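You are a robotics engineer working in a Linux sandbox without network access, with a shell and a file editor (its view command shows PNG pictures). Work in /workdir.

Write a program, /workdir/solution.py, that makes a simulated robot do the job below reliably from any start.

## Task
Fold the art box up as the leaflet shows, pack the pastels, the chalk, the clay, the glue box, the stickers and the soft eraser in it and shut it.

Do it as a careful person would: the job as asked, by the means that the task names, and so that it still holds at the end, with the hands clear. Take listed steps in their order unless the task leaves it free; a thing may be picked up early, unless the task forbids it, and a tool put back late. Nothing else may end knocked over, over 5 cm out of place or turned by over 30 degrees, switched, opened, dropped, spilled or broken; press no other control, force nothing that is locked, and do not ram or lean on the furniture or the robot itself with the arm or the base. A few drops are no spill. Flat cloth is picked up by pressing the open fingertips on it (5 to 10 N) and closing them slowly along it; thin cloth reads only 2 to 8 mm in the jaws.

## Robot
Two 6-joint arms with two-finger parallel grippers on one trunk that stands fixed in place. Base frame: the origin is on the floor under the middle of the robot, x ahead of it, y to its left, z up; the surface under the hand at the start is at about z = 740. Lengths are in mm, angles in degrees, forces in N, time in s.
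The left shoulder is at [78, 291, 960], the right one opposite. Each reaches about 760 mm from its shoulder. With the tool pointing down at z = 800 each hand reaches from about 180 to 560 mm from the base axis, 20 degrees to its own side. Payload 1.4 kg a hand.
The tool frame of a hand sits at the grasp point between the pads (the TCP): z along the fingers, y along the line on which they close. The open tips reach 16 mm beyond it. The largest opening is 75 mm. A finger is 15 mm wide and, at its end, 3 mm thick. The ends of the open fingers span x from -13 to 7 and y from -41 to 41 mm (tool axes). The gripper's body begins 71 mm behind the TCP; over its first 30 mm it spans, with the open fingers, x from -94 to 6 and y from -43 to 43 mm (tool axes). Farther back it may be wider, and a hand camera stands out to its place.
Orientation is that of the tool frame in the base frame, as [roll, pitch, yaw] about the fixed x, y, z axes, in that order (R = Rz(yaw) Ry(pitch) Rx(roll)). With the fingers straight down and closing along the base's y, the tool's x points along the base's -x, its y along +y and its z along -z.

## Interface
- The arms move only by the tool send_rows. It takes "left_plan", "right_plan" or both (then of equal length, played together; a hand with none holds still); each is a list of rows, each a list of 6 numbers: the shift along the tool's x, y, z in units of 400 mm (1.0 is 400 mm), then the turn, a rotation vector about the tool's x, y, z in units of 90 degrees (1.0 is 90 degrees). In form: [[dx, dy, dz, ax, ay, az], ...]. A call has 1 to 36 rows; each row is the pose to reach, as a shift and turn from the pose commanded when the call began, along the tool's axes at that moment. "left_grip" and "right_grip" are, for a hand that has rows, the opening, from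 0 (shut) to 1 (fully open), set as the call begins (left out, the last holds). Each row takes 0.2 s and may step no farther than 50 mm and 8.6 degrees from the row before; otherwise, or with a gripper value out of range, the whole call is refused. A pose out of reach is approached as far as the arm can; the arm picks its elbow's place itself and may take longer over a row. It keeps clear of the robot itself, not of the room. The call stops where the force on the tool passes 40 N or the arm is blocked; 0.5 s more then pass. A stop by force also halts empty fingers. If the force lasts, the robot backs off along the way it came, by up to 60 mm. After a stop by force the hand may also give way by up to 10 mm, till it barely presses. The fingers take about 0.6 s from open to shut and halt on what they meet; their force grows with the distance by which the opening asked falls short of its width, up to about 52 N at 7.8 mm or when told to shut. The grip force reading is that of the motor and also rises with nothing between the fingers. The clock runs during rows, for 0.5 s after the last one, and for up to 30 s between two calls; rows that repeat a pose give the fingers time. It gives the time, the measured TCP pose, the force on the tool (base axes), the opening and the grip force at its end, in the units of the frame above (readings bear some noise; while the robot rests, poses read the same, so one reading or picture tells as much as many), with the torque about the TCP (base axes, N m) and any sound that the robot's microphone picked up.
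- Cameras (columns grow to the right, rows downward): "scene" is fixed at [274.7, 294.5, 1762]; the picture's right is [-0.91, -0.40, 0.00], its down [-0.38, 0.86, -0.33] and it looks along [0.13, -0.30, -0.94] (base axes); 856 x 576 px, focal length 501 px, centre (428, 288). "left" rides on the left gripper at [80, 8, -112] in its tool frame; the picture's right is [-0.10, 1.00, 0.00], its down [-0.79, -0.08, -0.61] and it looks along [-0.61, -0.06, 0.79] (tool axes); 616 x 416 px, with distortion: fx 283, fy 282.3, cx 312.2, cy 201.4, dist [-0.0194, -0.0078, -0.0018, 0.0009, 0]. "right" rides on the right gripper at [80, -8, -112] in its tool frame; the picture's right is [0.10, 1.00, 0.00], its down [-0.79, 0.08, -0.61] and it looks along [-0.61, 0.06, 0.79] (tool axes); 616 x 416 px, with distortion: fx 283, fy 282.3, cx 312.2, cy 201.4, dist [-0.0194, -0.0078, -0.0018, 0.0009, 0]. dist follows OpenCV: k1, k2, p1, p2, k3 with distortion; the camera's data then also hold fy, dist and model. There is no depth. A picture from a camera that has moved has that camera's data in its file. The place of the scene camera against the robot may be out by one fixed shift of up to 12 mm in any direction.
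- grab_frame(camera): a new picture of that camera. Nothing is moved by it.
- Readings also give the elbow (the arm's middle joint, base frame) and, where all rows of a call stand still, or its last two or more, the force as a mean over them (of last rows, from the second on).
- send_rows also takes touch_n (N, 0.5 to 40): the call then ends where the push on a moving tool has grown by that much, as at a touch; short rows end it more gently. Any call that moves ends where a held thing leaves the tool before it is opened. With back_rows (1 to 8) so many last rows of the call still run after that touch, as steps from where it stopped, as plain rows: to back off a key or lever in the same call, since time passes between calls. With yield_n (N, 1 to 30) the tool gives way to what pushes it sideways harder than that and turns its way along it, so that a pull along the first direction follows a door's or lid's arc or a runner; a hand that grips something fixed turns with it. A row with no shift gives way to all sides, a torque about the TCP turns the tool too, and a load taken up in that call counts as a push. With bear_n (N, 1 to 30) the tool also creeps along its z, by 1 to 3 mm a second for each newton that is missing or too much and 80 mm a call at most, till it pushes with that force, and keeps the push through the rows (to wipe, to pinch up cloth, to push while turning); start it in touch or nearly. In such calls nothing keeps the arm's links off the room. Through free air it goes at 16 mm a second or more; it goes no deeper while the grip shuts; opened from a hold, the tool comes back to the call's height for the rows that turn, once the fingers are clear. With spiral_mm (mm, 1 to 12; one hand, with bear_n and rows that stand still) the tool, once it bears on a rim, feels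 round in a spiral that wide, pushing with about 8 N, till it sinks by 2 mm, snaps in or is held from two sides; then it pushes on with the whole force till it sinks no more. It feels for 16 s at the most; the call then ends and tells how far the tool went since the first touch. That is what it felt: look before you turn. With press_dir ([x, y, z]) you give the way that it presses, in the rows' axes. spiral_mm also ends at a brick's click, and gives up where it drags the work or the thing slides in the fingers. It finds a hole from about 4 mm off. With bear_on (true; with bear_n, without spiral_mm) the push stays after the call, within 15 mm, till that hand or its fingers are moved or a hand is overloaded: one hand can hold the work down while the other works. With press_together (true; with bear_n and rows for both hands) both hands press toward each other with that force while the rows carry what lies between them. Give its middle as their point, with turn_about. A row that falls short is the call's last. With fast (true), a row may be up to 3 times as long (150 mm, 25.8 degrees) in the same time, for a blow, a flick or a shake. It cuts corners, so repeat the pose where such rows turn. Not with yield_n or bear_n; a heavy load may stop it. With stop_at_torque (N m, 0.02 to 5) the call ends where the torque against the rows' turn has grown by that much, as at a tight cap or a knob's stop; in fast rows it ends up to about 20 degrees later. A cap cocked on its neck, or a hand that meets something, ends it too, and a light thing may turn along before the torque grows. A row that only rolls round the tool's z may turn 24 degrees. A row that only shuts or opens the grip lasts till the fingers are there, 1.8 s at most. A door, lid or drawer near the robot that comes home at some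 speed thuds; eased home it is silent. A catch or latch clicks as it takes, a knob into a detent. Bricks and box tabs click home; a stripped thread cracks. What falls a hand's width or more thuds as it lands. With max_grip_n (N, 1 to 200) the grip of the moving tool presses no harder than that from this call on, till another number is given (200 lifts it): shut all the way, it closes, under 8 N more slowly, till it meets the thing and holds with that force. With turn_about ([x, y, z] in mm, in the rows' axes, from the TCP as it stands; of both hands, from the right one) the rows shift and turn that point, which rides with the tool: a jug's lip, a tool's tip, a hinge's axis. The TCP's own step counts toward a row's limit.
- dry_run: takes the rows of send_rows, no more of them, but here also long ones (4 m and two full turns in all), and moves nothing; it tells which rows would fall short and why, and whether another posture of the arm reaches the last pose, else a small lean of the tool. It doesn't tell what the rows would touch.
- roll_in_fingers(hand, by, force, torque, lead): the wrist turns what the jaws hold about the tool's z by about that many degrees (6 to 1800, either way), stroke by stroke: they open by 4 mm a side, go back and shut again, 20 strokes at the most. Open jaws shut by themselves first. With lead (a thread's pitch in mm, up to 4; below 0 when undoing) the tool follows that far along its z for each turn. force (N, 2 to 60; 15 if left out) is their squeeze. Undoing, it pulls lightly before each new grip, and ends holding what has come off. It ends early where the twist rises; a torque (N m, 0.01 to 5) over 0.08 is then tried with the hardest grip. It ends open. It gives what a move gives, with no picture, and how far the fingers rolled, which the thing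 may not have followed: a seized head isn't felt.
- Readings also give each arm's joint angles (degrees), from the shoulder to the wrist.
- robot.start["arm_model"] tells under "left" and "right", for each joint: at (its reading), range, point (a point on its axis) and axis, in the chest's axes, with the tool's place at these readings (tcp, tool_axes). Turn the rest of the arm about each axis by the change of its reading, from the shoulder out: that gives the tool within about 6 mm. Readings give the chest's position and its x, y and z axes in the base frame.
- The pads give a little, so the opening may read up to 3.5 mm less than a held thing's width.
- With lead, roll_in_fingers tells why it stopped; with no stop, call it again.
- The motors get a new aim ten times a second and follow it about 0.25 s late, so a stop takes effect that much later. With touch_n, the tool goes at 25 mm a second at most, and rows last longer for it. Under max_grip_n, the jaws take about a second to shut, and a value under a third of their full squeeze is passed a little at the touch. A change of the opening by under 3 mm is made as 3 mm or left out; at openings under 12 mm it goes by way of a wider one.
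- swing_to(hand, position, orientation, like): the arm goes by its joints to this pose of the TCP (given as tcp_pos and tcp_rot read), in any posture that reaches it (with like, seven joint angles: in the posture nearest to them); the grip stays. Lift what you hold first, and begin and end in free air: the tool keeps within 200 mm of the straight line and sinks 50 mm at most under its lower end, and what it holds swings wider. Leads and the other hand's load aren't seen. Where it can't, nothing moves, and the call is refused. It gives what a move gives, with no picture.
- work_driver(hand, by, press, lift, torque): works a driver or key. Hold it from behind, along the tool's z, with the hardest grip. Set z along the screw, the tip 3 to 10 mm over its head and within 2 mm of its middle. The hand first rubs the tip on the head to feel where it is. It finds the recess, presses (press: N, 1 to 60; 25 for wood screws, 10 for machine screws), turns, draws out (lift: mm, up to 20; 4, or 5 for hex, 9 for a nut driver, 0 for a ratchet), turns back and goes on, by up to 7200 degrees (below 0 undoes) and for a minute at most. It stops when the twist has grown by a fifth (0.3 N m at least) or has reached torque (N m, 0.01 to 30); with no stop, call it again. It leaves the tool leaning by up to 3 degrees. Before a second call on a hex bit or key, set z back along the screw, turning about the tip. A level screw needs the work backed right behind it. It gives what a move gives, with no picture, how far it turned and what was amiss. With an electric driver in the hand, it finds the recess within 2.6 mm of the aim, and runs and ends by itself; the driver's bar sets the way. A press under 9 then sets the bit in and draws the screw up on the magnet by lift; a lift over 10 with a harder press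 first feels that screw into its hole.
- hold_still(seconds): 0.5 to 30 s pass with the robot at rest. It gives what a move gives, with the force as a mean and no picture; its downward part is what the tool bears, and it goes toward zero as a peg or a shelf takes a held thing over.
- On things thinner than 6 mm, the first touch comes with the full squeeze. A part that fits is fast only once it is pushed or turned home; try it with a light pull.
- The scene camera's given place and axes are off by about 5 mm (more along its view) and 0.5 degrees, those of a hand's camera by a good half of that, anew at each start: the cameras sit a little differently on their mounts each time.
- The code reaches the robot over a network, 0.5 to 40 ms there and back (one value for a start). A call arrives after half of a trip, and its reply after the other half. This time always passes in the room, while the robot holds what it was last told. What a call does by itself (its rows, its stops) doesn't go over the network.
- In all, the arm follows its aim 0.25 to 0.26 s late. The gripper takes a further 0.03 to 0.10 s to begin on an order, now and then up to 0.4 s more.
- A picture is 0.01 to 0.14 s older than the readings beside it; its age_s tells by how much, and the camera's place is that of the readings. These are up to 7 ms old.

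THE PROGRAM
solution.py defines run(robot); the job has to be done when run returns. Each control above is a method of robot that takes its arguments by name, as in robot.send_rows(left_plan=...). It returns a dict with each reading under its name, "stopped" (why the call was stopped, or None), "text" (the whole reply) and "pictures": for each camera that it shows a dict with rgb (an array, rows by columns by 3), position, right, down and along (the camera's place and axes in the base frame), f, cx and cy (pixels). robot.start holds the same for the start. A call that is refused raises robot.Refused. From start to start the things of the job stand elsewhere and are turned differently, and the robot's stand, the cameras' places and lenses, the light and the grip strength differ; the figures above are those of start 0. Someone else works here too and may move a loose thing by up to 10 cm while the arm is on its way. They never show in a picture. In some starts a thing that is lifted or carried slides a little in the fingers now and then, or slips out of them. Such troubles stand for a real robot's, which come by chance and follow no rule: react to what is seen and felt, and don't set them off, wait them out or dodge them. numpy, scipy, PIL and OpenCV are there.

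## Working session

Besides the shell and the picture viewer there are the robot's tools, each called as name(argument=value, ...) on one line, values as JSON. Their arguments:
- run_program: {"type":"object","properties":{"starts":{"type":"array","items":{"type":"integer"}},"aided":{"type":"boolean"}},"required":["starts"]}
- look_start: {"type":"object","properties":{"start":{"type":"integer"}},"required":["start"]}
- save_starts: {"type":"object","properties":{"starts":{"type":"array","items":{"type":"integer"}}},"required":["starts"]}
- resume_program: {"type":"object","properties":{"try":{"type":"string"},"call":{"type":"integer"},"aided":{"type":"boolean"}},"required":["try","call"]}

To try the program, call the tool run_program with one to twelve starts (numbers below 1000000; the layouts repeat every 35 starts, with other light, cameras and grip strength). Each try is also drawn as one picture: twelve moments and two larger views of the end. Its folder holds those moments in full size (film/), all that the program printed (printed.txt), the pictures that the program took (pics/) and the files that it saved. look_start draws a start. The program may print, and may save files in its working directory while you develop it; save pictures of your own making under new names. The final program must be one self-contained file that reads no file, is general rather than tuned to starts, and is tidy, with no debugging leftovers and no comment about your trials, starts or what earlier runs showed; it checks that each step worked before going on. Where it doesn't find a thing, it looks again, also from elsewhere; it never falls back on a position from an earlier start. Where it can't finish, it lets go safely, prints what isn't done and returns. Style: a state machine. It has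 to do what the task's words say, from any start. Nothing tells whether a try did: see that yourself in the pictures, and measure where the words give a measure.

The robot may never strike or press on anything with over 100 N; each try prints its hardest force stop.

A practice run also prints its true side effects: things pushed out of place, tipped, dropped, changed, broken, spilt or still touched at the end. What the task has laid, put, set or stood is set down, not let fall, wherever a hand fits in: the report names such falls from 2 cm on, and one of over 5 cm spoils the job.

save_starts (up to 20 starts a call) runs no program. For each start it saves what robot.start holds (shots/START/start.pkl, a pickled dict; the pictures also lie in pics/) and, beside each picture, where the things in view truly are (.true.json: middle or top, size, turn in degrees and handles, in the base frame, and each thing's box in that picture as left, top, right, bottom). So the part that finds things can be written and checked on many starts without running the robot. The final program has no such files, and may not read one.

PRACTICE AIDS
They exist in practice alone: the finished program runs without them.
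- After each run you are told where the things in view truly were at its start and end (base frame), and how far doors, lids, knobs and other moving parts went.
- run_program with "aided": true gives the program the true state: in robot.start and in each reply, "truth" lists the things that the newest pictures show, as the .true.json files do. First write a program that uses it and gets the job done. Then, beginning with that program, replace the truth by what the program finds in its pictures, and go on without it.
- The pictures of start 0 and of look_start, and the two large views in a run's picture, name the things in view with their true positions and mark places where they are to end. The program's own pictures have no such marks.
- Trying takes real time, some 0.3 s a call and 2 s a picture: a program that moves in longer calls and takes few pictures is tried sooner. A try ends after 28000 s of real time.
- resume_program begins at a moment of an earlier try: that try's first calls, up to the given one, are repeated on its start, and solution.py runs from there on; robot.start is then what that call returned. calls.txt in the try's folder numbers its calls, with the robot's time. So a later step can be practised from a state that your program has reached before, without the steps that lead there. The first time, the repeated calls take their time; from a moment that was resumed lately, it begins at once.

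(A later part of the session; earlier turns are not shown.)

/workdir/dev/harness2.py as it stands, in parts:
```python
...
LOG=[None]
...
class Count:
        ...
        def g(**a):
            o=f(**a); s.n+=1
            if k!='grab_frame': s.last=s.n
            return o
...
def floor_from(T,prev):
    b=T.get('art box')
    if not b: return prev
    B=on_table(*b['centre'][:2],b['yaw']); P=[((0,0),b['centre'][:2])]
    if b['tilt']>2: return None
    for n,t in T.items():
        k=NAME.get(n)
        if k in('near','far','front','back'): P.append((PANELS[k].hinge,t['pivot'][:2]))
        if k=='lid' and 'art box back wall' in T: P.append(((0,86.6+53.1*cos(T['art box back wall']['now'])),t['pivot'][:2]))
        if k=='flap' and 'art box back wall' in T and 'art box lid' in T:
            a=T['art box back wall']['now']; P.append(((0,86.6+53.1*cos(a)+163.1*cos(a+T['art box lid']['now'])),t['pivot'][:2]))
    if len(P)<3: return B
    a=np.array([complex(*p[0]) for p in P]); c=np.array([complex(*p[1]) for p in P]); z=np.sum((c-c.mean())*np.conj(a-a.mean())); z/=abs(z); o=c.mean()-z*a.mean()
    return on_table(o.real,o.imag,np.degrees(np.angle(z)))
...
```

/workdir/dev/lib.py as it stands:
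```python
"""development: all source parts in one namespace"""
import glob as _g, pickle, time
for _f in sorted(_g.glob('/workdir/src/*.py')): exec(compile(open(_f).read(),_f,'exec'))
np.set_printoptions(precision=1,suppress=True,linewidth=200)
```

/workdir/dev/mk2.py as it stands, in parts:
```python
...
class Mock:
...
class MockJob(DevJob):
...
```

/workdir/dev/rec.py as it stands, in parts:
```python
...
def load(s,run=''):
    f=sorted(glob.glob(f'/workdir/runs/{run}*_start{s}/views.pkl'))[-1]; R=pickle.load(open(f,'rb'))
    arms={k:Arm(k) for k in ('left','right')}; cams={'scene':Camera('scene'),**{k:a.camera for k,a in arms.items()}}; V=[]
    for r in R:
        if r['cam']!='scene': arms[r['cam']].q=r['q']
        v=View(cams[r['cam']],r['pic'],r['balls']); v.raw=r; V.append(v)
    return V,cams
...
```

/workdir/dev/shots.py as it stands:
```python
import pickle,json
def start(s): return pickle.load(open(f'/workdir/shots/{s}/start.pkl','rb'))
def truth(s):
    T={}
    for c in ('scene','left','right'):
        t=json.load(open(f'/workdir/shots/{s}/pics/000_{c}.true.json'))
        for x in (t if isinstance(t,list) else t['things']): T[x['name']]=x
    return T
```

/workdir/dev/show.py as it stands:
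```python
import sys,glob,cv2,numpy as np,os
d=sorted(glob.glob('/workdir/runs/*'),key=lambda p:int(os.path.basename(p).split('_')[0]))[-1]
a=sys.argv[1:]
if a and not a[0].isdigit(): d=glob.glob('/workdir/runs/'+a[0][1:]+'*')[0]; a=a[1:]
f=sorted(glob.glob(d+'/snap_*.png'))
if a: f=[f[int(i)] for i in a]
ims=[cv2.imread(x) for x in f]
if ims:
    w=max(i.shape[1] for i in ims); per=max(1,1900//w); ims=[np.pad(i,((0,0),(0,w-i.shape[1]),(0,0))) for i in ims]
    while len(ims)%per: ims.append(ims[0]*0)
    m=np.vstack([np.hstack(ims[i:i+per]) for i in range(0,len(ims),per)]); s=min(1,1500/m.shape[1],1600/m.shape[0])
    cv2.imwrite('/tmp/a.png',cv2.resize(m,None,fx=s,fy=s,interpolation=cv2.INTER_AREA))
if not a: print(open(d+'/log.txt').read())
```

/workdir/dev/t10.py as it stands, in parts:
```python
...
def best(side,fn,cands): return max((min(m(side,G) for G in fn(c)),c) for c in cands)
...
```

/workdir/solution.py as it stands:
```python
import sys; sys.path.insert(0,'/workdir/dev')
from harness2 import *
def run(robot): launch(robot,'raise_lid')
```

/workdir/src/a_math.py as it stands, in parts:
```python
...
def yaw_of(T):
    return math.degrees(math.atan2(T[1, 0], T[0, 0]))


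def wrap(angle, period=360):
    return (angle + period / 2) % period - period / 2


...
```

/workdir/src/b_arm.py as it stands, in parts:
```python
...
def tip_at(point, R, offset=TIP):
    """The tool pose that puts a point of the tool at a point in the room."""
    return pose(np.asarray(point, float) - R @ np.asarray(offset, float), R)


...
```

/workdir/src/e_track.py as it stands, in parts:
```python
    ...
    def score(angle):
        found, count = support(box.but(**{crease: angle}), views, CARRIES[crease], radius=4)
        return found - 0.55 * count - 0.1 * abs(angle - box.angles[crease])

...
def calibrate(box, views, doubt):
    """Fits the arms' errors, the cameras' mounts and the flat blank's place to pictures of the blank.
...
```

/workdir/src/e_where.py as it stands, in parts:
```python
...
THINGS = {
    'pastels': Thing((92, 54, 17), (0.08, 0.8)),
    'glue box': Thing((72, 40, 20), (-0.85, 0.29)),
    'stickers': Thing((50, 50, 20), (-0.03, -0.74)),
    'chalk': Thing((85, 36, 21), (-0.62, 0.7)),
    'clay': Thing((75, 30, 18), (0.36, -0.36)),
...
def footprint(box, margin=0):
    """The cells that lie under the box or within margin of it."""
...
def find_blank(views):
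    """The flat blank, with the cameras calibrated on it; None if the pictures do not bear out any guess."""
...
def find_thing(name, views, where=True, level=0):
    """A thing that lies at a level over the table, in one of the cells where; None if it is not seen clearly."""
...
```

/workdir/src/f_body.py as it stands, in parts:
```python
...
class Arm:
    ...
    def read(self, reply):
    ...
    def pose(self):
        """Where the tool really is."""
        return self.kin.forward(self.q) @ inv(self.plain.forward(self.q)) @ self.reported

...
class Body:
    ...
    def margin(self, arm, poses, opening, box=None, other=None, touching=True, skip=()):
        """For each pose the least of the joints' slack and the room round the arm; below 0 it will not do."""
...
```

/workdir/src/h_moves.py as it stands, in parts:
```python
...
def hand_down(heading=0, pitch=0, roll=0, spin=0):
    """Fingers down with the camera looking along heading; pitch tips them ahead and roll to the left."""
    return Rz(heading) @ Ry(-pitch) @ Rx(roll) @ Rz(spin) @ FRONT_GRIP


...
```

```bash
cd /workdir && for s in 1 30 12 14; do echo "--- $s"; cut -c1-230 runs/045_start$s/log.txt | grep -v '^  File\|^    ' | tail -32; done
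```

```text
--- 1
  route right -9
  route left -2
lib.Trouble: a pose is out of reach of the left arm

--- 30
   >> ['head pan, tilt: [8.5, 61.9]']
   >> ['head pan, tilt: [8.5, 61.9]']
   >> ['head pan, tilt: [8.5, 61.9]']
   >> ['head pan, tilt: [8.5, 61.9]']
   >> ['head pan, tilt: [8.5, 61.9]']
   >> ['head pan, tilt: [8.5, 61.9]']
   >> ['head pan, tilt: [8.5, 61.9]']
   >> ['head pan, tilt: [8.5, 61.9]']
   >> ['head pan, tilt: [8.5, 61.9]']
   >> ['head pan, tilt: [8.5, 61.9]']
   >> ['head pan, tilt: [8.5, 61.9]']
   >> ['head pan, tilt: [8.5, 61.9]']
   >> ['head pan, tilt: [8.5, 61.9]']
   >> ['head pan, tilt: [8.5, 61.9]']
== survey at call 23, 23 s, cpu 19.2
   >> ['head pan, tilt: [8.5, 61.9]']
   >> ['head pan, tilt: [8.5, 61.9]']
   >> ['head pan, tilt: [8.5, 61.9]']
   >> ['head pan, tilt: [8.5, 61.9]']
   >> ['head pan, tilt: [8.5, 61.9]']
   >> ['head pan, tilt: [8.5, 61.9]']
   >> ['head pan, tilt: [8.5, 61.9]']
   >> ['head pan, tilt: [8.5, 61.9]']
   >> ['the right forearm leant on something, up to 31 N', 'head pan, tilt: [8.5, 61.9]', 'stops so far: 1', 'stopped in row 7 (right hand): the arm was blocked; the commanded pose is now the measured one']
lib.Trouble: an arm was stopped in row 7 (right hand): the arm was blocked; the commanded pose is now the measured one

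--- 12
== plan_work at call 48, 84 s, cpu 28.0
work 8.6 [ 415. -108.] -15 [] 0 right [7]
== hook_side at call 48, 84 s, cpu 7.8
SNAP 0 look 0.96 [472. -50.] 26 err [-0.1 -0.1  0.1] tilt 0 
  OFF right [32.  7.] call 59 [ 21.7   7.  143.3  -6.7  60.6 -94.9] [ 21.7   7.4 142.3 -12.6  59.5 -95.5]
  side: r tip [-108.9  -22.3   91.4] err [7.4 0.5 5.8] [-0.2 -2.   0.9] F [ 0.9 -0.7 -0.7] w 2.1
  OFF right [18.7  3.8] call 61 [ 22.2  11.4 111.9  31.7  60.9 -96.2] [ 22.4  11.3 111.3  28.2  60.9 -95.5]
== carry_blank at call 64, 137 s, cpu 0.4
  OFF right [17.9  2.9] call 67 [ 21.7  38.2 106.   39.1  51.7 -49. ] [ 21.9  40.3 106.9  39.   50.7 -49.2]
SNAP 1 near far 0.89 [ 429. -103.] -16 err [0.1 0.3 0.3] tilt 0 far=13? near=58
== raise_sides at call 78, 168 s, cpu 0.4
SNAP 2 far far_front_ear far_back_ear 0.85 [ 427. -102.] -16 err [-0.9  0.2  0.3] tilt 0 far=91 ffe=-40/-37 fbe=-2/-37
SNAP 3 near near_front_ear near_back_ear 0.81 [ 427. -102.] -16 err [-1.8  0.7  0.2] tilt 0 near=88 fbe=-2/-37 nfe=-39 nbe=-37
== front_ears at call 90, 211 s, cpu 0.8
plan 13
  swept 12: r tip [ 107.4 -116.8   24.4] err [-0.7 -0.1 -2.5] [ 0.   0.2 -0.2] F [1.2 0.3 0.7] w 12.0
  OFF right [30.7  5.4] call 97 [  6.1  44.9  88.6  31.5  67.8 -66.2] [  8.1  45.3  88.4  31.2  62.9 -64.6]
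  swept 62: r tip [129.  -85.2  30. ] err [ 23.5 -21.9   3.1] [-3.1 -4.6 -1.5] F [ 2.2 -5.   0. ] w 62.4
  swept 0: r tip [106.6 -51.8  30.3] err [ 6.6 -4.8  2.3] [-0.9 -1.8 -0.3] F [ 0.  -0.4  0. ] w 0.0
  swept 40: r tip [100.2 -51.4  83.1] err [ 0.2 -4.4 -4.9] [-1.3 -0.   0.1] F [ 0.3 -0.1 -0.7] w 39.9
SNAP 4 far_front_ear 0.80 [ 426. -101.] -16 err [-2.   1.4  0.2] tilt 0 ffe=97/1 fbe=-2/-37
plan 13
  swept 12: r tip [-107.6 -114.3   28.4] err [1.3 2.3 1.5] [ 0.4 -0.4  0.1] F [-0.1  0.3 -0.6] w 12.0
  OFF right [25.3  5. ] call 106 [ 28.2  13.9 143.6   6.3  68.1 -43.3] [ 27.7  14.  142.4   2.7  67.6 -44.1]
  swept 62: r tip [-130.6  -75.3   20.5] err [-24.5 -12.   -6.4] [-2.6  4.5  0.4] F [-3.3 -3.7  2.1] w 61.5
  swept 0: r tip [-106.5  -52.5   26.5] err [-6.5 -5.5 -1.5] [-0.8  1.4 -0. ] F [-0.9 -0.7  1.4] w 0.0
  swept 40: r tip [-103.5  -48.    85.5] err [-3.5 -1.  -2.5] [0.3 0.7 0.2] F [-1.   0.3 -1.4] w 39.9
SNAP 5 near_front_ear 0.79 [ 426. -101.] -16 err [-2.4  0.5 -0.1] tilt 0 fbe=-2/-37 nfe=24/-1
== raise_front at call 108, 238 s, cpu 0.9
   >> ['stops so far: 1, the hardest at 40 N', 'stopped in row 28 (left hand): the force on the tool passed its limit at 40 N (the readings are from after the stop); the commanded pose is now the measured one']
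lib.Trouble: an arm was stopped in row 28 (left hand): the force on the tool passed its limit at 40 N (the readings are from after the stop); the commanded pose is now the measured one

--- 14
SNAP 6 front 0.43 [388. -50.] -10 err  tilt 28 near=88/107 ffe=91/-7 fbe=-36/-49 nbe=-38/-52 front=77/5 top=0/31 inner=0/5 back=0/28
== roll_front at call 117, 251 s, cpu 0.4
== lock_front at call 126, 263 s, cpu 0.1
  shut: r tip [ -2.8 -85.3  16.9] err [-2.8 -1.8 -7.2] [-0.9  0.3  0.2] F [-1.1 -1.4  0.6] w 0.0
  light: r tip [ -1.9 -84.2  22.5] err [-1.9 -1.  -1.5] [-0.6  0.2 -0.1] F [0.1 0.9 0.5] w 0.0
  slid: r tip [ -3.3 -88.8   1.7] err [ -3.3  -5.6 -15.3] [-1.5  0.1 -0. ] F [-0.8 -1.1  6.9] w 0.0
  rock: r tip [ -3.4 -87.9   2.4] err [ -3.4   0.4 -15. ] [ 0.3  0.5 -0.1] F [-0.  -1.   4.6] w 0.0
  shut: r tip [ -1.9 -86.   16.7] err [-1.9 -2.5 -7.4] [-1.   0.2 -0.1] F [-0.1  1.2  0.1] w 0.0
  light: r tip [ -1.7 -83.5  22.5] err [-1.7 -0.3 -1.5] [-0.5  0.1 -0.2] F [ 0.3 -0.  -0.9] w 0.0
  slid: r tip [ -3.1 -90.7   2. ] err [ -3.1  -7.5 -15. ] [-1.8  0.1  0. ] F [-1.   1.   6.9] w 0.0
  rock: r tip [ -3.9 -89.6   2.2] err [ -3.9  -1.3 -15.2] [-0.1  0.5 -0.1] F [-1.4 -0.9  4.3] w 0.0
  shut: r tip [ -1.7 -85.4  15.7] err [-1.7 -1.9 -8.5] [-0.8  0.2 -0.3] F [0.1 0.4 0.6] w 0.0
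  light: r tip [ -0.8 -83.8  21.9] err [-0.8 -0.6 -2.1] [-0.8  0.2 -0.1] F [ 0.5  0.9 -0.3] w 0.0
  slid: r tip [ -3.  -90.6   1.9] err [ -3.   -7.4 -15.1] [-1.9  0.2 -0. ] F [ 0.3 -0.6  6.9] w 0.0
  rock: r tip [ -3.2 -89.9   2.2] err [ -3.2  -1.7 -15.1] [ 0.2  0.4 -0.2] F [-0.7 -0.4  5.4] w 0.0
SNAP 7 front 0.65 [386. -52.] -11 err [-2.3  0.4 -1.2] tilt 0 ffe=90/-7 nfe=90/-6 front=88/-0 top=85/20 inner=95/1 back=0/7
== take_tray at call 141, 291 s, cpu 0.4
== back_ears at call 148, 297 s, cpu 0.0
plan 13
  swept 12: l tip [-103.6  114.4   30.4] err [ 4.3 -2.2  3.5] [-0.4 -1.  -0. ] F [ 0.2  0.9 -0.4] w 11.5
  swept 62: l tip [-112.3   59.9   28. ] err [-7.1 -3.4  1.1] [-1.1  1.2 -0.8] F [ 0.9  0.4 -0.9] w 61.7
  swept 0: l tip [-99.8  46.7  30.2] err [ 0.2 -0.3  2.2] [-0.3 -0.2 -0.3] F [-0.4 -0.1  0.3] w 0.0
  swept 40: l tip [-101.4   47.5   84.5] err [-1.4  0.5 -3.5] [ 0.2  0.3 -0. ] F [-1.   1.  -0.2] w 39.9
SNAP 8 near_back_ear 0.22 [390. -59.] -13 err [-34.1   3.2   3.8] tilt 0 ffe=90/-7 nfe=90/-7 nbe=25/-29 front=88/-0 top=85/20 inner=95/1
plan 8 (array([370., -30.]), 2)
SNAP 9 back 0.22 [380. -21.] 3 err [-55.6  35.4  20.1] tilt 0 ffe=90/-7 nfe=90/-7 front=88/-0 top=85/20 inner=95/1 back=48/8
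  swept 12: l tip [103.7 117.2  22.9] err [-4.   0.6 -4. ] [ 0.3  1.1 -0. ] F [ 3.1 -1.3 -1.3] w 12.0
  swept 62: l tip [114.3  57.8  33.9] err [ 9.2 -5.5  7. ] [-1.6 -2.2 -0.3] F [ 0.8 -0.4  0.4] w 62.6
  swept 0: l tip [101.8  46.2  30. ] err [ 1.8 -0.8  2. ] [-0.4 -0.5 -0.1] F [-1.   0.5  1.1] w 0.0
  swept 40: l tip [98.7 50.2 83.3] err [-1.3  3.2 -4.7] [0.1 0.3 0. ] F [ 3.  -1.6 -1. ] w 39.9
SNAP 10 far_back_ear 0.22 [386. -18.] 2 err [-50.3  40.1  19.5] tilt 0 fbe=8/-38 nfe=90/-7 front=89/-0 top=85/20 inner=95/1 back=48/8
== raise_lid at call 168, 334 s, cpu 1.5
```

```bash
cd /workdir && python3 dev/show.py r045_start12 3 4 5; cut -c1-230 runs/045_start14/log.txt | head -40; grep -A12 "route left" runs/045_start1/log.txt | cut -c1-150
```

```text
  route right -3
blank [402.   -4.6] 12.8 err [-1.   3.4] -0.2 offsets [-0.1  0.3  0.  -4.5  0.7  3.  -0.2 -1.2 -0.9  0.2 -0.2] [ 0.6  0.3  0.4  2.9  1.3  0.2 -0.1  0.8  0.5  0.1 -0.1]
things [('past', (-1, 4, 1, 17)), ('glue', (1, 4, -1, 20)), ('stic', (0, 4, 1, 20)), ('chal', (-2, 3, 0, 21)), ('clay', (-1, 4, 2, 18)), ('soft', (0, 4, -2, 16))]
table [255.   -5.9] 0.5 [(array([ 0., -1.,  0.]), np.float64(478.0503208472903))]
== plan_work at call 48, 84 s, cpu 28.3
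work 11.3 [385. -44.] -10 [] 0 left [7, 6]
== hook_side at call 48, 84 s, cpu 6.9
SNAP 0 look 0.95 [402.  -5.] 13 err [-0.2  0.  -0. ] tilt 0 
  side: l tip [-105.8   16.    99.3] err [ 3.8 -1.7  4.8] [ 0.2 -1.2 -0.5] F [1.6 0.3 0.5] w 2.1
  OFF left [16.7  3.3] call 61 [ 52.1   9.5 115.5  20.5  98.7 -41.5] [ 51.3   9.3 115.2  18.3 100.4 -42.6]
== carry_blank at call 64, 138 s, cpu 0.4
SNAP 1 near far 0.91 [392. -49.] -10 err [0.9 0.8 0. ] tilt 0 far=18? near=57
== raise_sides at call 78, 163 s, cpu 0.4
SNAP 2 far far_front_ear far_back_ear 0.77 [389. -50.] -10 err [-0.3 -0.   0.1] tilt 0 far=92 ffe=-40 fbe=-37
SNAP 3 near near_front_ear near_back_ear 0.86 [388. -48.] -10 err [-1.6  2.1  0.1] tilt 0 near=88 nfe=-39 nbe=-37
== front_ears at call 90, 206 s, cpu 0.7
plan 13
  swept 12: r tip [ 107.7 -116.    24.4] err [ 0.5  0.7 -2.5] [ 0.   0.2 -0.3] F [ 0.1 -0.8 -1.3] w 12.0
  OFF right [15.7  3.4] call 97 [ 15.   39.6  97.5  21.7  63.7 -61.4] [ 15.7  40.   97.7  22.6  61.2 -60.5]
  swept 62: r tip [127.1 -65.5  34.4] err [22.6 -2.2  7.5] [-0.2 -4.9 -0.4] F [-0.6 -2.   1.1] w 62.2
  swept 0: r tip [106.6 -49.5  31.6] err [ 6.6 -2.5  3.6] [-0.1 -1.2 -0.2] F [-0.2 -0.2  0.2] w 0.0
  swept 40: r tip [ 99.9 -50.9  83.2] err [-0.1 -3.9 -4.8] [-0.8  0.1 -0.2] F [-0.9  0.4 -0.4] w 39.9
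SNAP 4 far_front_ear 0.84 [386. -48.] -10 err [-3.   2.3 -0.1] tilt 0 ffe=91/-2
plan 10
  swept 12: r tip [-107.8 -119.9   26.4] err [ 1.1  1.8 -0.4] [ 0.2 -0.3 -0.1] F [-1.6 -1.4 -0.1] w 12.0
  OFF right [23.6  4.7] call 106 [ 44.6  15.6 136.1  17.3  78.2 -33.4] [ 44.7  15.9 135.   13.5  78.  -33.9]
  swept 62: r tip [-123.1  -83.5   24.7] err [-16.9 -15.1  -2.1] [-2.7  3.5 -0.1] F [-2.5 -3.9  3.9] w 61.5
  swept 0: r tip [-103.8  -51.2   27.4] err [-3.8 -4.2 -0.6] [-0.5  0.7  0.1] F [ 0.2 -1.   1. ] w 0.0
  swept 40: r tip [-102.8  -47.7   85.4] err [-2.8 -0.7 -2.6] [-0.   0.6 -0. ] F [-0.9  0.3 -1.6] w 39.9
SNAP 5 near_front_ear 0.84 [387. -49.] -10 err [-2.3  2.2  0. ] tilt 0 nfe=-5
== raise_front at call 108, 232 s, cpu 0.8
  OFF right [40.7  7.6] call 116 [25.7 29.  96.8 53.6 90.6 36.2] [27.7 30.6 96.1 47.1 85.5 38.5]
SNAP 6 front 0.43 [388. -50.] -10 err  tilt 28 near=88/107 ffe=91/-7 fbe=-36/-49 nbe=-38/-52 front=77/5 top=0/31 inner=0/5 back=0/28
== roll_front at call 117, 251 s, cpu 0.4
== lock_front at call 126, 263 s, cpu 0.1
  shut: r tip [ -2.8 -85.3  16.9] err [-2.8 -1.8 -7.2] [-0.9  0.3  0.2] F [-1.1 -1.4  0.6] w 0.0
  light: r tip [ -1.9 -84.2  22.5] err [-1.9 -1.  -1.5] [-0.6  0.2 -0.1] F [0.1 0.9 0.5] w 0.0
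  slid: r tip [ -3.3 -88.8   1.7] err [ -3.3  -5.6 -15.3] [-1.5  0.1 -0. ] F [-0.8 -1.1  6.9] w 0.0
  rock: r tip [ -3.4 -87.9   2.4] err [ -3.4   0.4 -15. ] [ 0.3  0.5 -0.1] F [-0.  -1.   4.6] w 0.0
  shut: r tip [ -1.9 -86.   16.7] err [-1.9 -2.5 -7.4] [-1.   0.2 -0.1] F [-0.1  1.2  0.1] w 0.0
  route left -2
                                  ~~~~~~~~~~~~~~~~^^
  File "/workdir/dev/harness2.py", line 95, in survey
    r=super().survey()
  File "/workdir/src/i_survey.py", line 78, in survey
    views += self.look_round(stations)
             ~~~~~~~~~~~~~~~^^^^^^^^^^
  File "/workdir/src/i_survey.py", line 22, in look_round
    self.travel(self.left, pose([x, y, 965], hand_down(heading, pitch)), 75)
    ~~~~~~~~~~~^^^^^^^^^^^^^^^^^^^^^^^^^^^^^^^^^^^^^^^^^^^^^^^^^^^^^^^^^^^^^
  File "/workdir/src/f_body.py", line 179, in travel
    way, spare = self.route(arm, goal, max(arm.opening, opening or 0), skip)
                 ~~~~~~~~~~^^^^^^^^^^^^^^^^^^^^^^^^^^^^^^^^^^^^^^^^^^^^^^^^^
```

View /tmp/a.png

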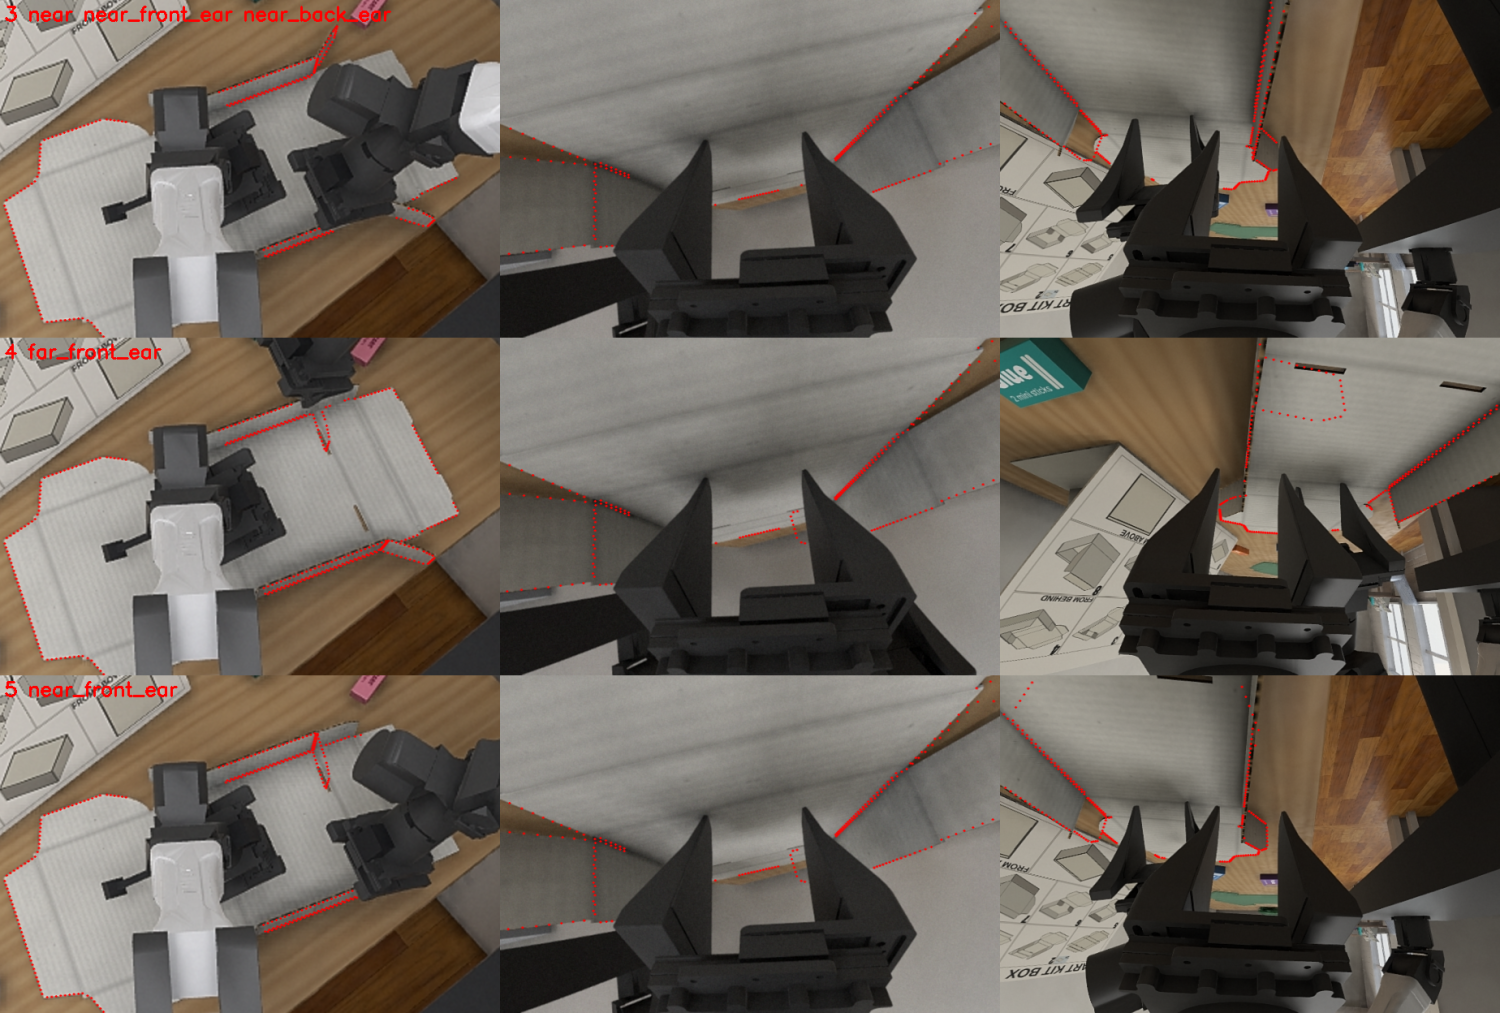

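View /workdir/runs/045_start30/film.png

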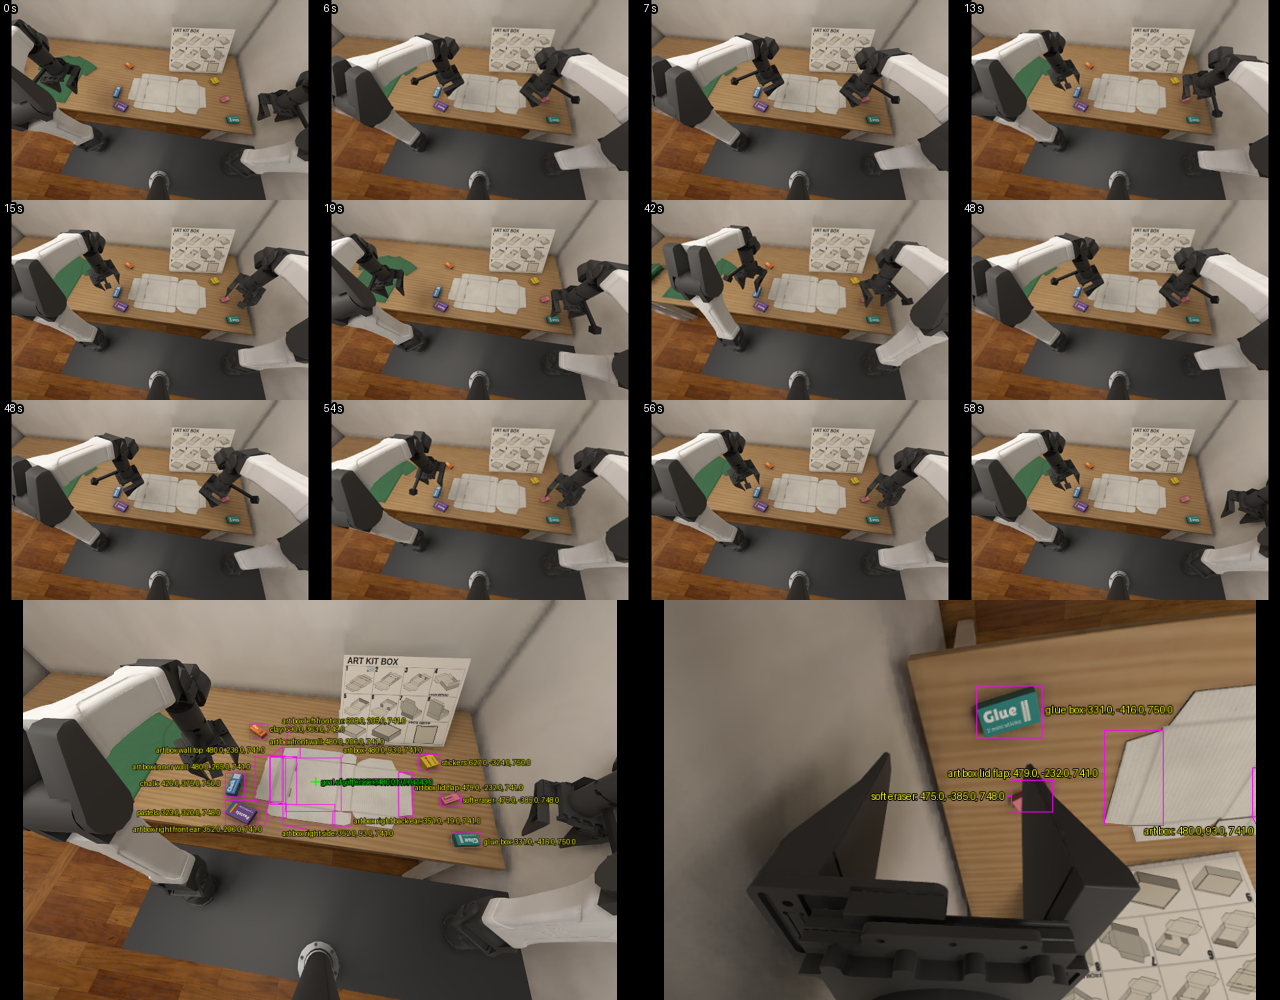

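```bash
cd /workdir/dev && cat rec.py; cat v13.py
```

```text
from lib import *
import glob,shots
def load(s,run=''):
    f=sorted(glob.glob(f'/workdir/runs/{run}*_start{s}/views.pkl'))[-1]; R=pickle.load(open(f,'rb'))
    arms={k:Arm(k) for k in ('left','right')}; cams={'scene':Camera('scene'),**{k:a.camera for k,a in arms.items()}}; V=[]
    for r in R:
        if r['cam']!='scene': arms[r['cam']].q=r['q']
        v=View(cams[r['cam']],r['pic'],r['balls']); v.raw=r; V.append(v)
    return V,cams
def mosaic(V):
    return np.dstack([from_above(V,[v.raw['pic']['rgb'][...,c].astype('f') for v in V])[0] for c in (2,1,0)])[::-1,::-1].clip(0,255).astype(np.uint8)
def gray(a): return np.dstack([(a[::-1,::-1]*255).clip(0,255).astype(np.uint8)]*3)
def draw(v,box=None,blocks=()):
    im=(v.raw['pic']['rgb'][:,:,::-1]*(0.6+0.4*v.free[...,None])).astype(np.uint8)
    if box is not None:
        for p in visible_edges(box,v).pixels: cv2.circle(im,tuple((p*16).astype(int)),14,(0,0,255),-1,cv2.LINE_AA,4)
    for b in blocks:
        h=cv2.convexHull((v.project(b.corners()).clip(-3000,3000)*16).astype(np.int32)); cv2.polylines(im,[h],True,(0,255,0),1,cv2.LINE_AA,4)
    return im
def sheet(ims,per,size=None,f='/tmp/a.png'):
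    size=size or ims[0].shape[1::-1]; ims=[cv2.resize(i,size,interpolation=cv2.INTER_AREA) for i in ims]
    while len(ims)%per: ims.append(ims[0]*0)
    cv2.imwrite(f,np.vstack([np.hstack(ims[i:i+per]) for i in range(0,len(ims),per)]))
from rec import *
from harness2 import floor_from
import sys,os
src=open('/workdir/src/e_where.py').read().replace("return best[1] if best[0] < 3.2 else None","return best"); exec(src)
for s in map(int,sys.argv[1:]):
    A,c=load(s); T={}
    for v in A: T.update({t['name']:t for t in v.raw['truth']})
    f=f'/tmp/cal_{s}_{len(A)}.pkl'
    if not os.path.exists(f): box=find_blank(A[:14]); box,good=calibrate(box,A,2); pickle.dump((box,[v.pose for v in A]),open(f,'wb'))
    box,P=pickle.load(open(f,'rb')); D=floor_from(T,None)@inv(box.floor)
    for v,p in zip(A,P): v.pose=p
    B={n:find_thing(n,A,~footprint(box)) for n in THINGS}; print(s,*[(n[:4],b and (*((D@b[1].pose)[:2,3]-T[n]['centre'][:2]).round().astype(int).tolist(),round(wrap(yaw_of(b[1].pose)-T[n]['yaw'],90 if n=='stickers' else 180)),b[1].size[2],round(float(b[0]),1))) for n,b in B.items() if n in T])
```

```bash
cd /workdir/dev && cat > v14.py <<'E'
from rec import *
from harness2 import floor_from
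import sys
src=open('/workdir/src/e_where.py').read().replace("return best[1] if best[0] < 3.2 else None","return best").replace("        return None\n\n    def lying","        print(name,'weak',score.max(),point,[w.sum() for _,_,w,_ in shapes]); return None\n\n    def lying"); exec(src)
A,c=load(int(sys.argv[1]),sys.argv[2]); T={}
for v in A: T.update({t['name']:t for t in v.raw['truth']})
box=find_blank(A[:14]); box,good=calibrate(box,A,2)
B={n:find_thing(n,A,~footprint(box)) for n in THINGS}; print(len(A),len(good),*[(n[:4],b and (*(b[1].pose[:2,3]-T[n]['centre'][:2]).round().astype(int).tolist(),round(wrap(yaw_of(b[1].pose)-T[n]['yaw'],90 if n=='stickers' else 180)),b[1].size[2],round(float(b[0]),1))) for n,b in B.items() if n in T])
E
python3 v14.py 1 045
```

```text
glue box weak 0.6586119 [620. 708. 750.] [np.int64(8)]
24 24 ('past', (-1, 6, 0, 17, 0.9)) ('glue', None) ('stic', (1, 5, 0, 20, 1.0)) ('chal', (0, 6, 1, 21, 1.6)) ('clay', (-1, 4, -1, 18, 1.5)) ('soft', (0, 6, -1, 16, 1.0))
```

```bash
cd /workdir && cat >> src/h_moves.py <<'E'


Grasp = namedtuple('Grasp', 'worth pose held width')  # the hand in the thing's frame as it comes, and as it holds it


def grasps(size):
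    """The ways to grip a lying thing from above."""
    found = []
    for turn, pitch, roll in itertools.product((0, 90, 180, 270), (0, -12, 12, -24, 24, 34, 43), (0, -7, 7, -14, 14, -21, 21)):
        width = size[1 - turn // 90 % 2]
        if width < 62 and width * abs(sin(roll)) < size[2] - 7:
            point = 0, 0, 3 + 7 * abs(sin(pitch)) + width / 2 * abs(sin(roll)) - size[2] / 2
            worth = -abs(pitch) / 5 - abs(roll) / 2 - (width - size[1]) / 8
            found.append(Grasp(worth, tip_at(point, hand_down(turn, pitch, roll)), tip_at(point, hand_down(turn, pitch)), width))
    return found
E
cd dev; cat > q3.py <<'E'
from mk2 import *
import harness2,io
harness2.LOG[0]=io.StringIO()
for n in range(35):
  j=MockJob.__new__(MockJob); j.__dict__.update(pickle.load(open(f'/tmp/fake/{n}.pkl','rb'))); j.robot=Count(Mock(),0); out=[]
  for k in THINGS:
    b=j.blocks[k]; G=grasps(b.size); best=(-99,)
    for a in (j.left,j.right):
        m=np.minimum(*[j.margin(a,[up(b.pose@g.pose,h) for g in G],[min(g.width+24,75) for g in G],skip=[k,*PANELS]) for h in (0,30)])
        best=max([best]+[(round(g.worth),a.side[0]) for g,x in zip(G,m) if x>2])
    if best[0]<-2: out.append(f'{k[:4]} {b.pose[:2,3].astype(int)} {round(yaw_of(b.pose))}: {best}')
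  print(n,'; '.join(out))
E
python3 q3.py
```

```text
0 glue [ 397 -404] 89: (-5, 'r'); soft [ 659 -300] -97: (-11, 'r')
1 
2 clay [630 369] -69: (-7, 'l')
3 soft [ 560 -407] -45: (-7, 'r')
4 past [653  64] 143: (-9, 'l'); glue [  88 -512] -110: (-99,); chal [702 -84] 128: (-99,)
5 
6 stic [ 458 -423] 173: (-5, 'r'); clay [665 237] -148: (-9, 'l')
7 past [ 771 -144] -113: (-99,); stic [  67 -482] 125: (-99,); chal [713  35] -68: (-99,); clay [643 -70] -38: (-14, 'r')
8 past [ 650 -228] -178: (-7, 'r'); glue [653 434] -162: (-7, 'l')
9 stic [ 698 -311] -88: (-9, 'r'); chal [622 353] -157: (-5, 'l'); soft [ 597 -404] 5: (-5, 'r')
10 chal [615 295] -178: (-5, 'l')
11 glue [ 399 -425] 20: (-6, 'r'); stic [ 594 -390] 37: (-5, 'r'); clay [714 280] 130: (-16, 'l'); soft [ 737 -361] -50: (-99,)
12 glue [ 669 -236] -176: (-7, 'r'); stic [ 702 -348] 87: (-9, 'r'); clay [672 400] 109: (-10, 'l')
13 stic [ 711 -451] 41: (-16, 'r'); clay [621 215] -49: (-5, 'l'); soft [ 645 -360] 78: (-9, 'r')
14 stic [ 608 -388] 114: (-5, 'r')
15 
16 glue [ 652 -415] 164: (-7, 'r'); clay [652 404] -50: (-8, 'l')
17 
18 glue [ 668 -281] -37: (-9, 'r'); chal [658 325] -161: (-7, 'l'); clay [620 460] 82: (-6, 'l')
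19 stic [ 756 -469] -60: (-99,)
20 past [622 241] 16: (-5, 'l')
21 glue [ 631 -330] -28: (-5, 'r'); chal [744 279] 37: (-19, 'l')
22 
23 glue [ 484 -450] 136: (-5, 'r'); stic [ 621 -453] 59: (-7, 'r'); chal [648 294] 113: (-7, 'l')
24 stic [ 687 -364] -137: (-12, 'r'); clay [717 295] -135: (-16, 'l'); soft [ 741 -478] 114: (-99,)
25 chal [594 296] -97: (-4, 'l')
26 glue [ 300 -426] -148: (-5, 'r'); soft [ 462 -436] 178: (-9, 'r')
27 stic [ 428 -464] 69: (-5, 'r'); clay [651 312] -124: (-9, 'l'); soft [ 694 -342] -116: (-13, 'r')
28 stic [ 523 -392] 49: (-4, 'r')
29 clay [614 285] 37: (-5, 'l'); soft [ 644 -244] -68: (-7, 'r')
30 clay [ 690 -363] -59: (-14, 'r')
31 clay [684 344] 87: (-17, 'l'); soft [ 463 -440] -165: (-7, 'r')
32 chal [594 517] 32: (-5, 'l')
33 past [627 258] 50: (-7, 'l'); stic [ 618 -516] -19: (-12, 'r'); clay [621 105] -114: (-10, 'l')
34 stic [ 672 -303] -63: (-7, 'r'); chal [699 429] 33: (-9, 'l'); clay [635 314] 106: (-7, 'l')
```

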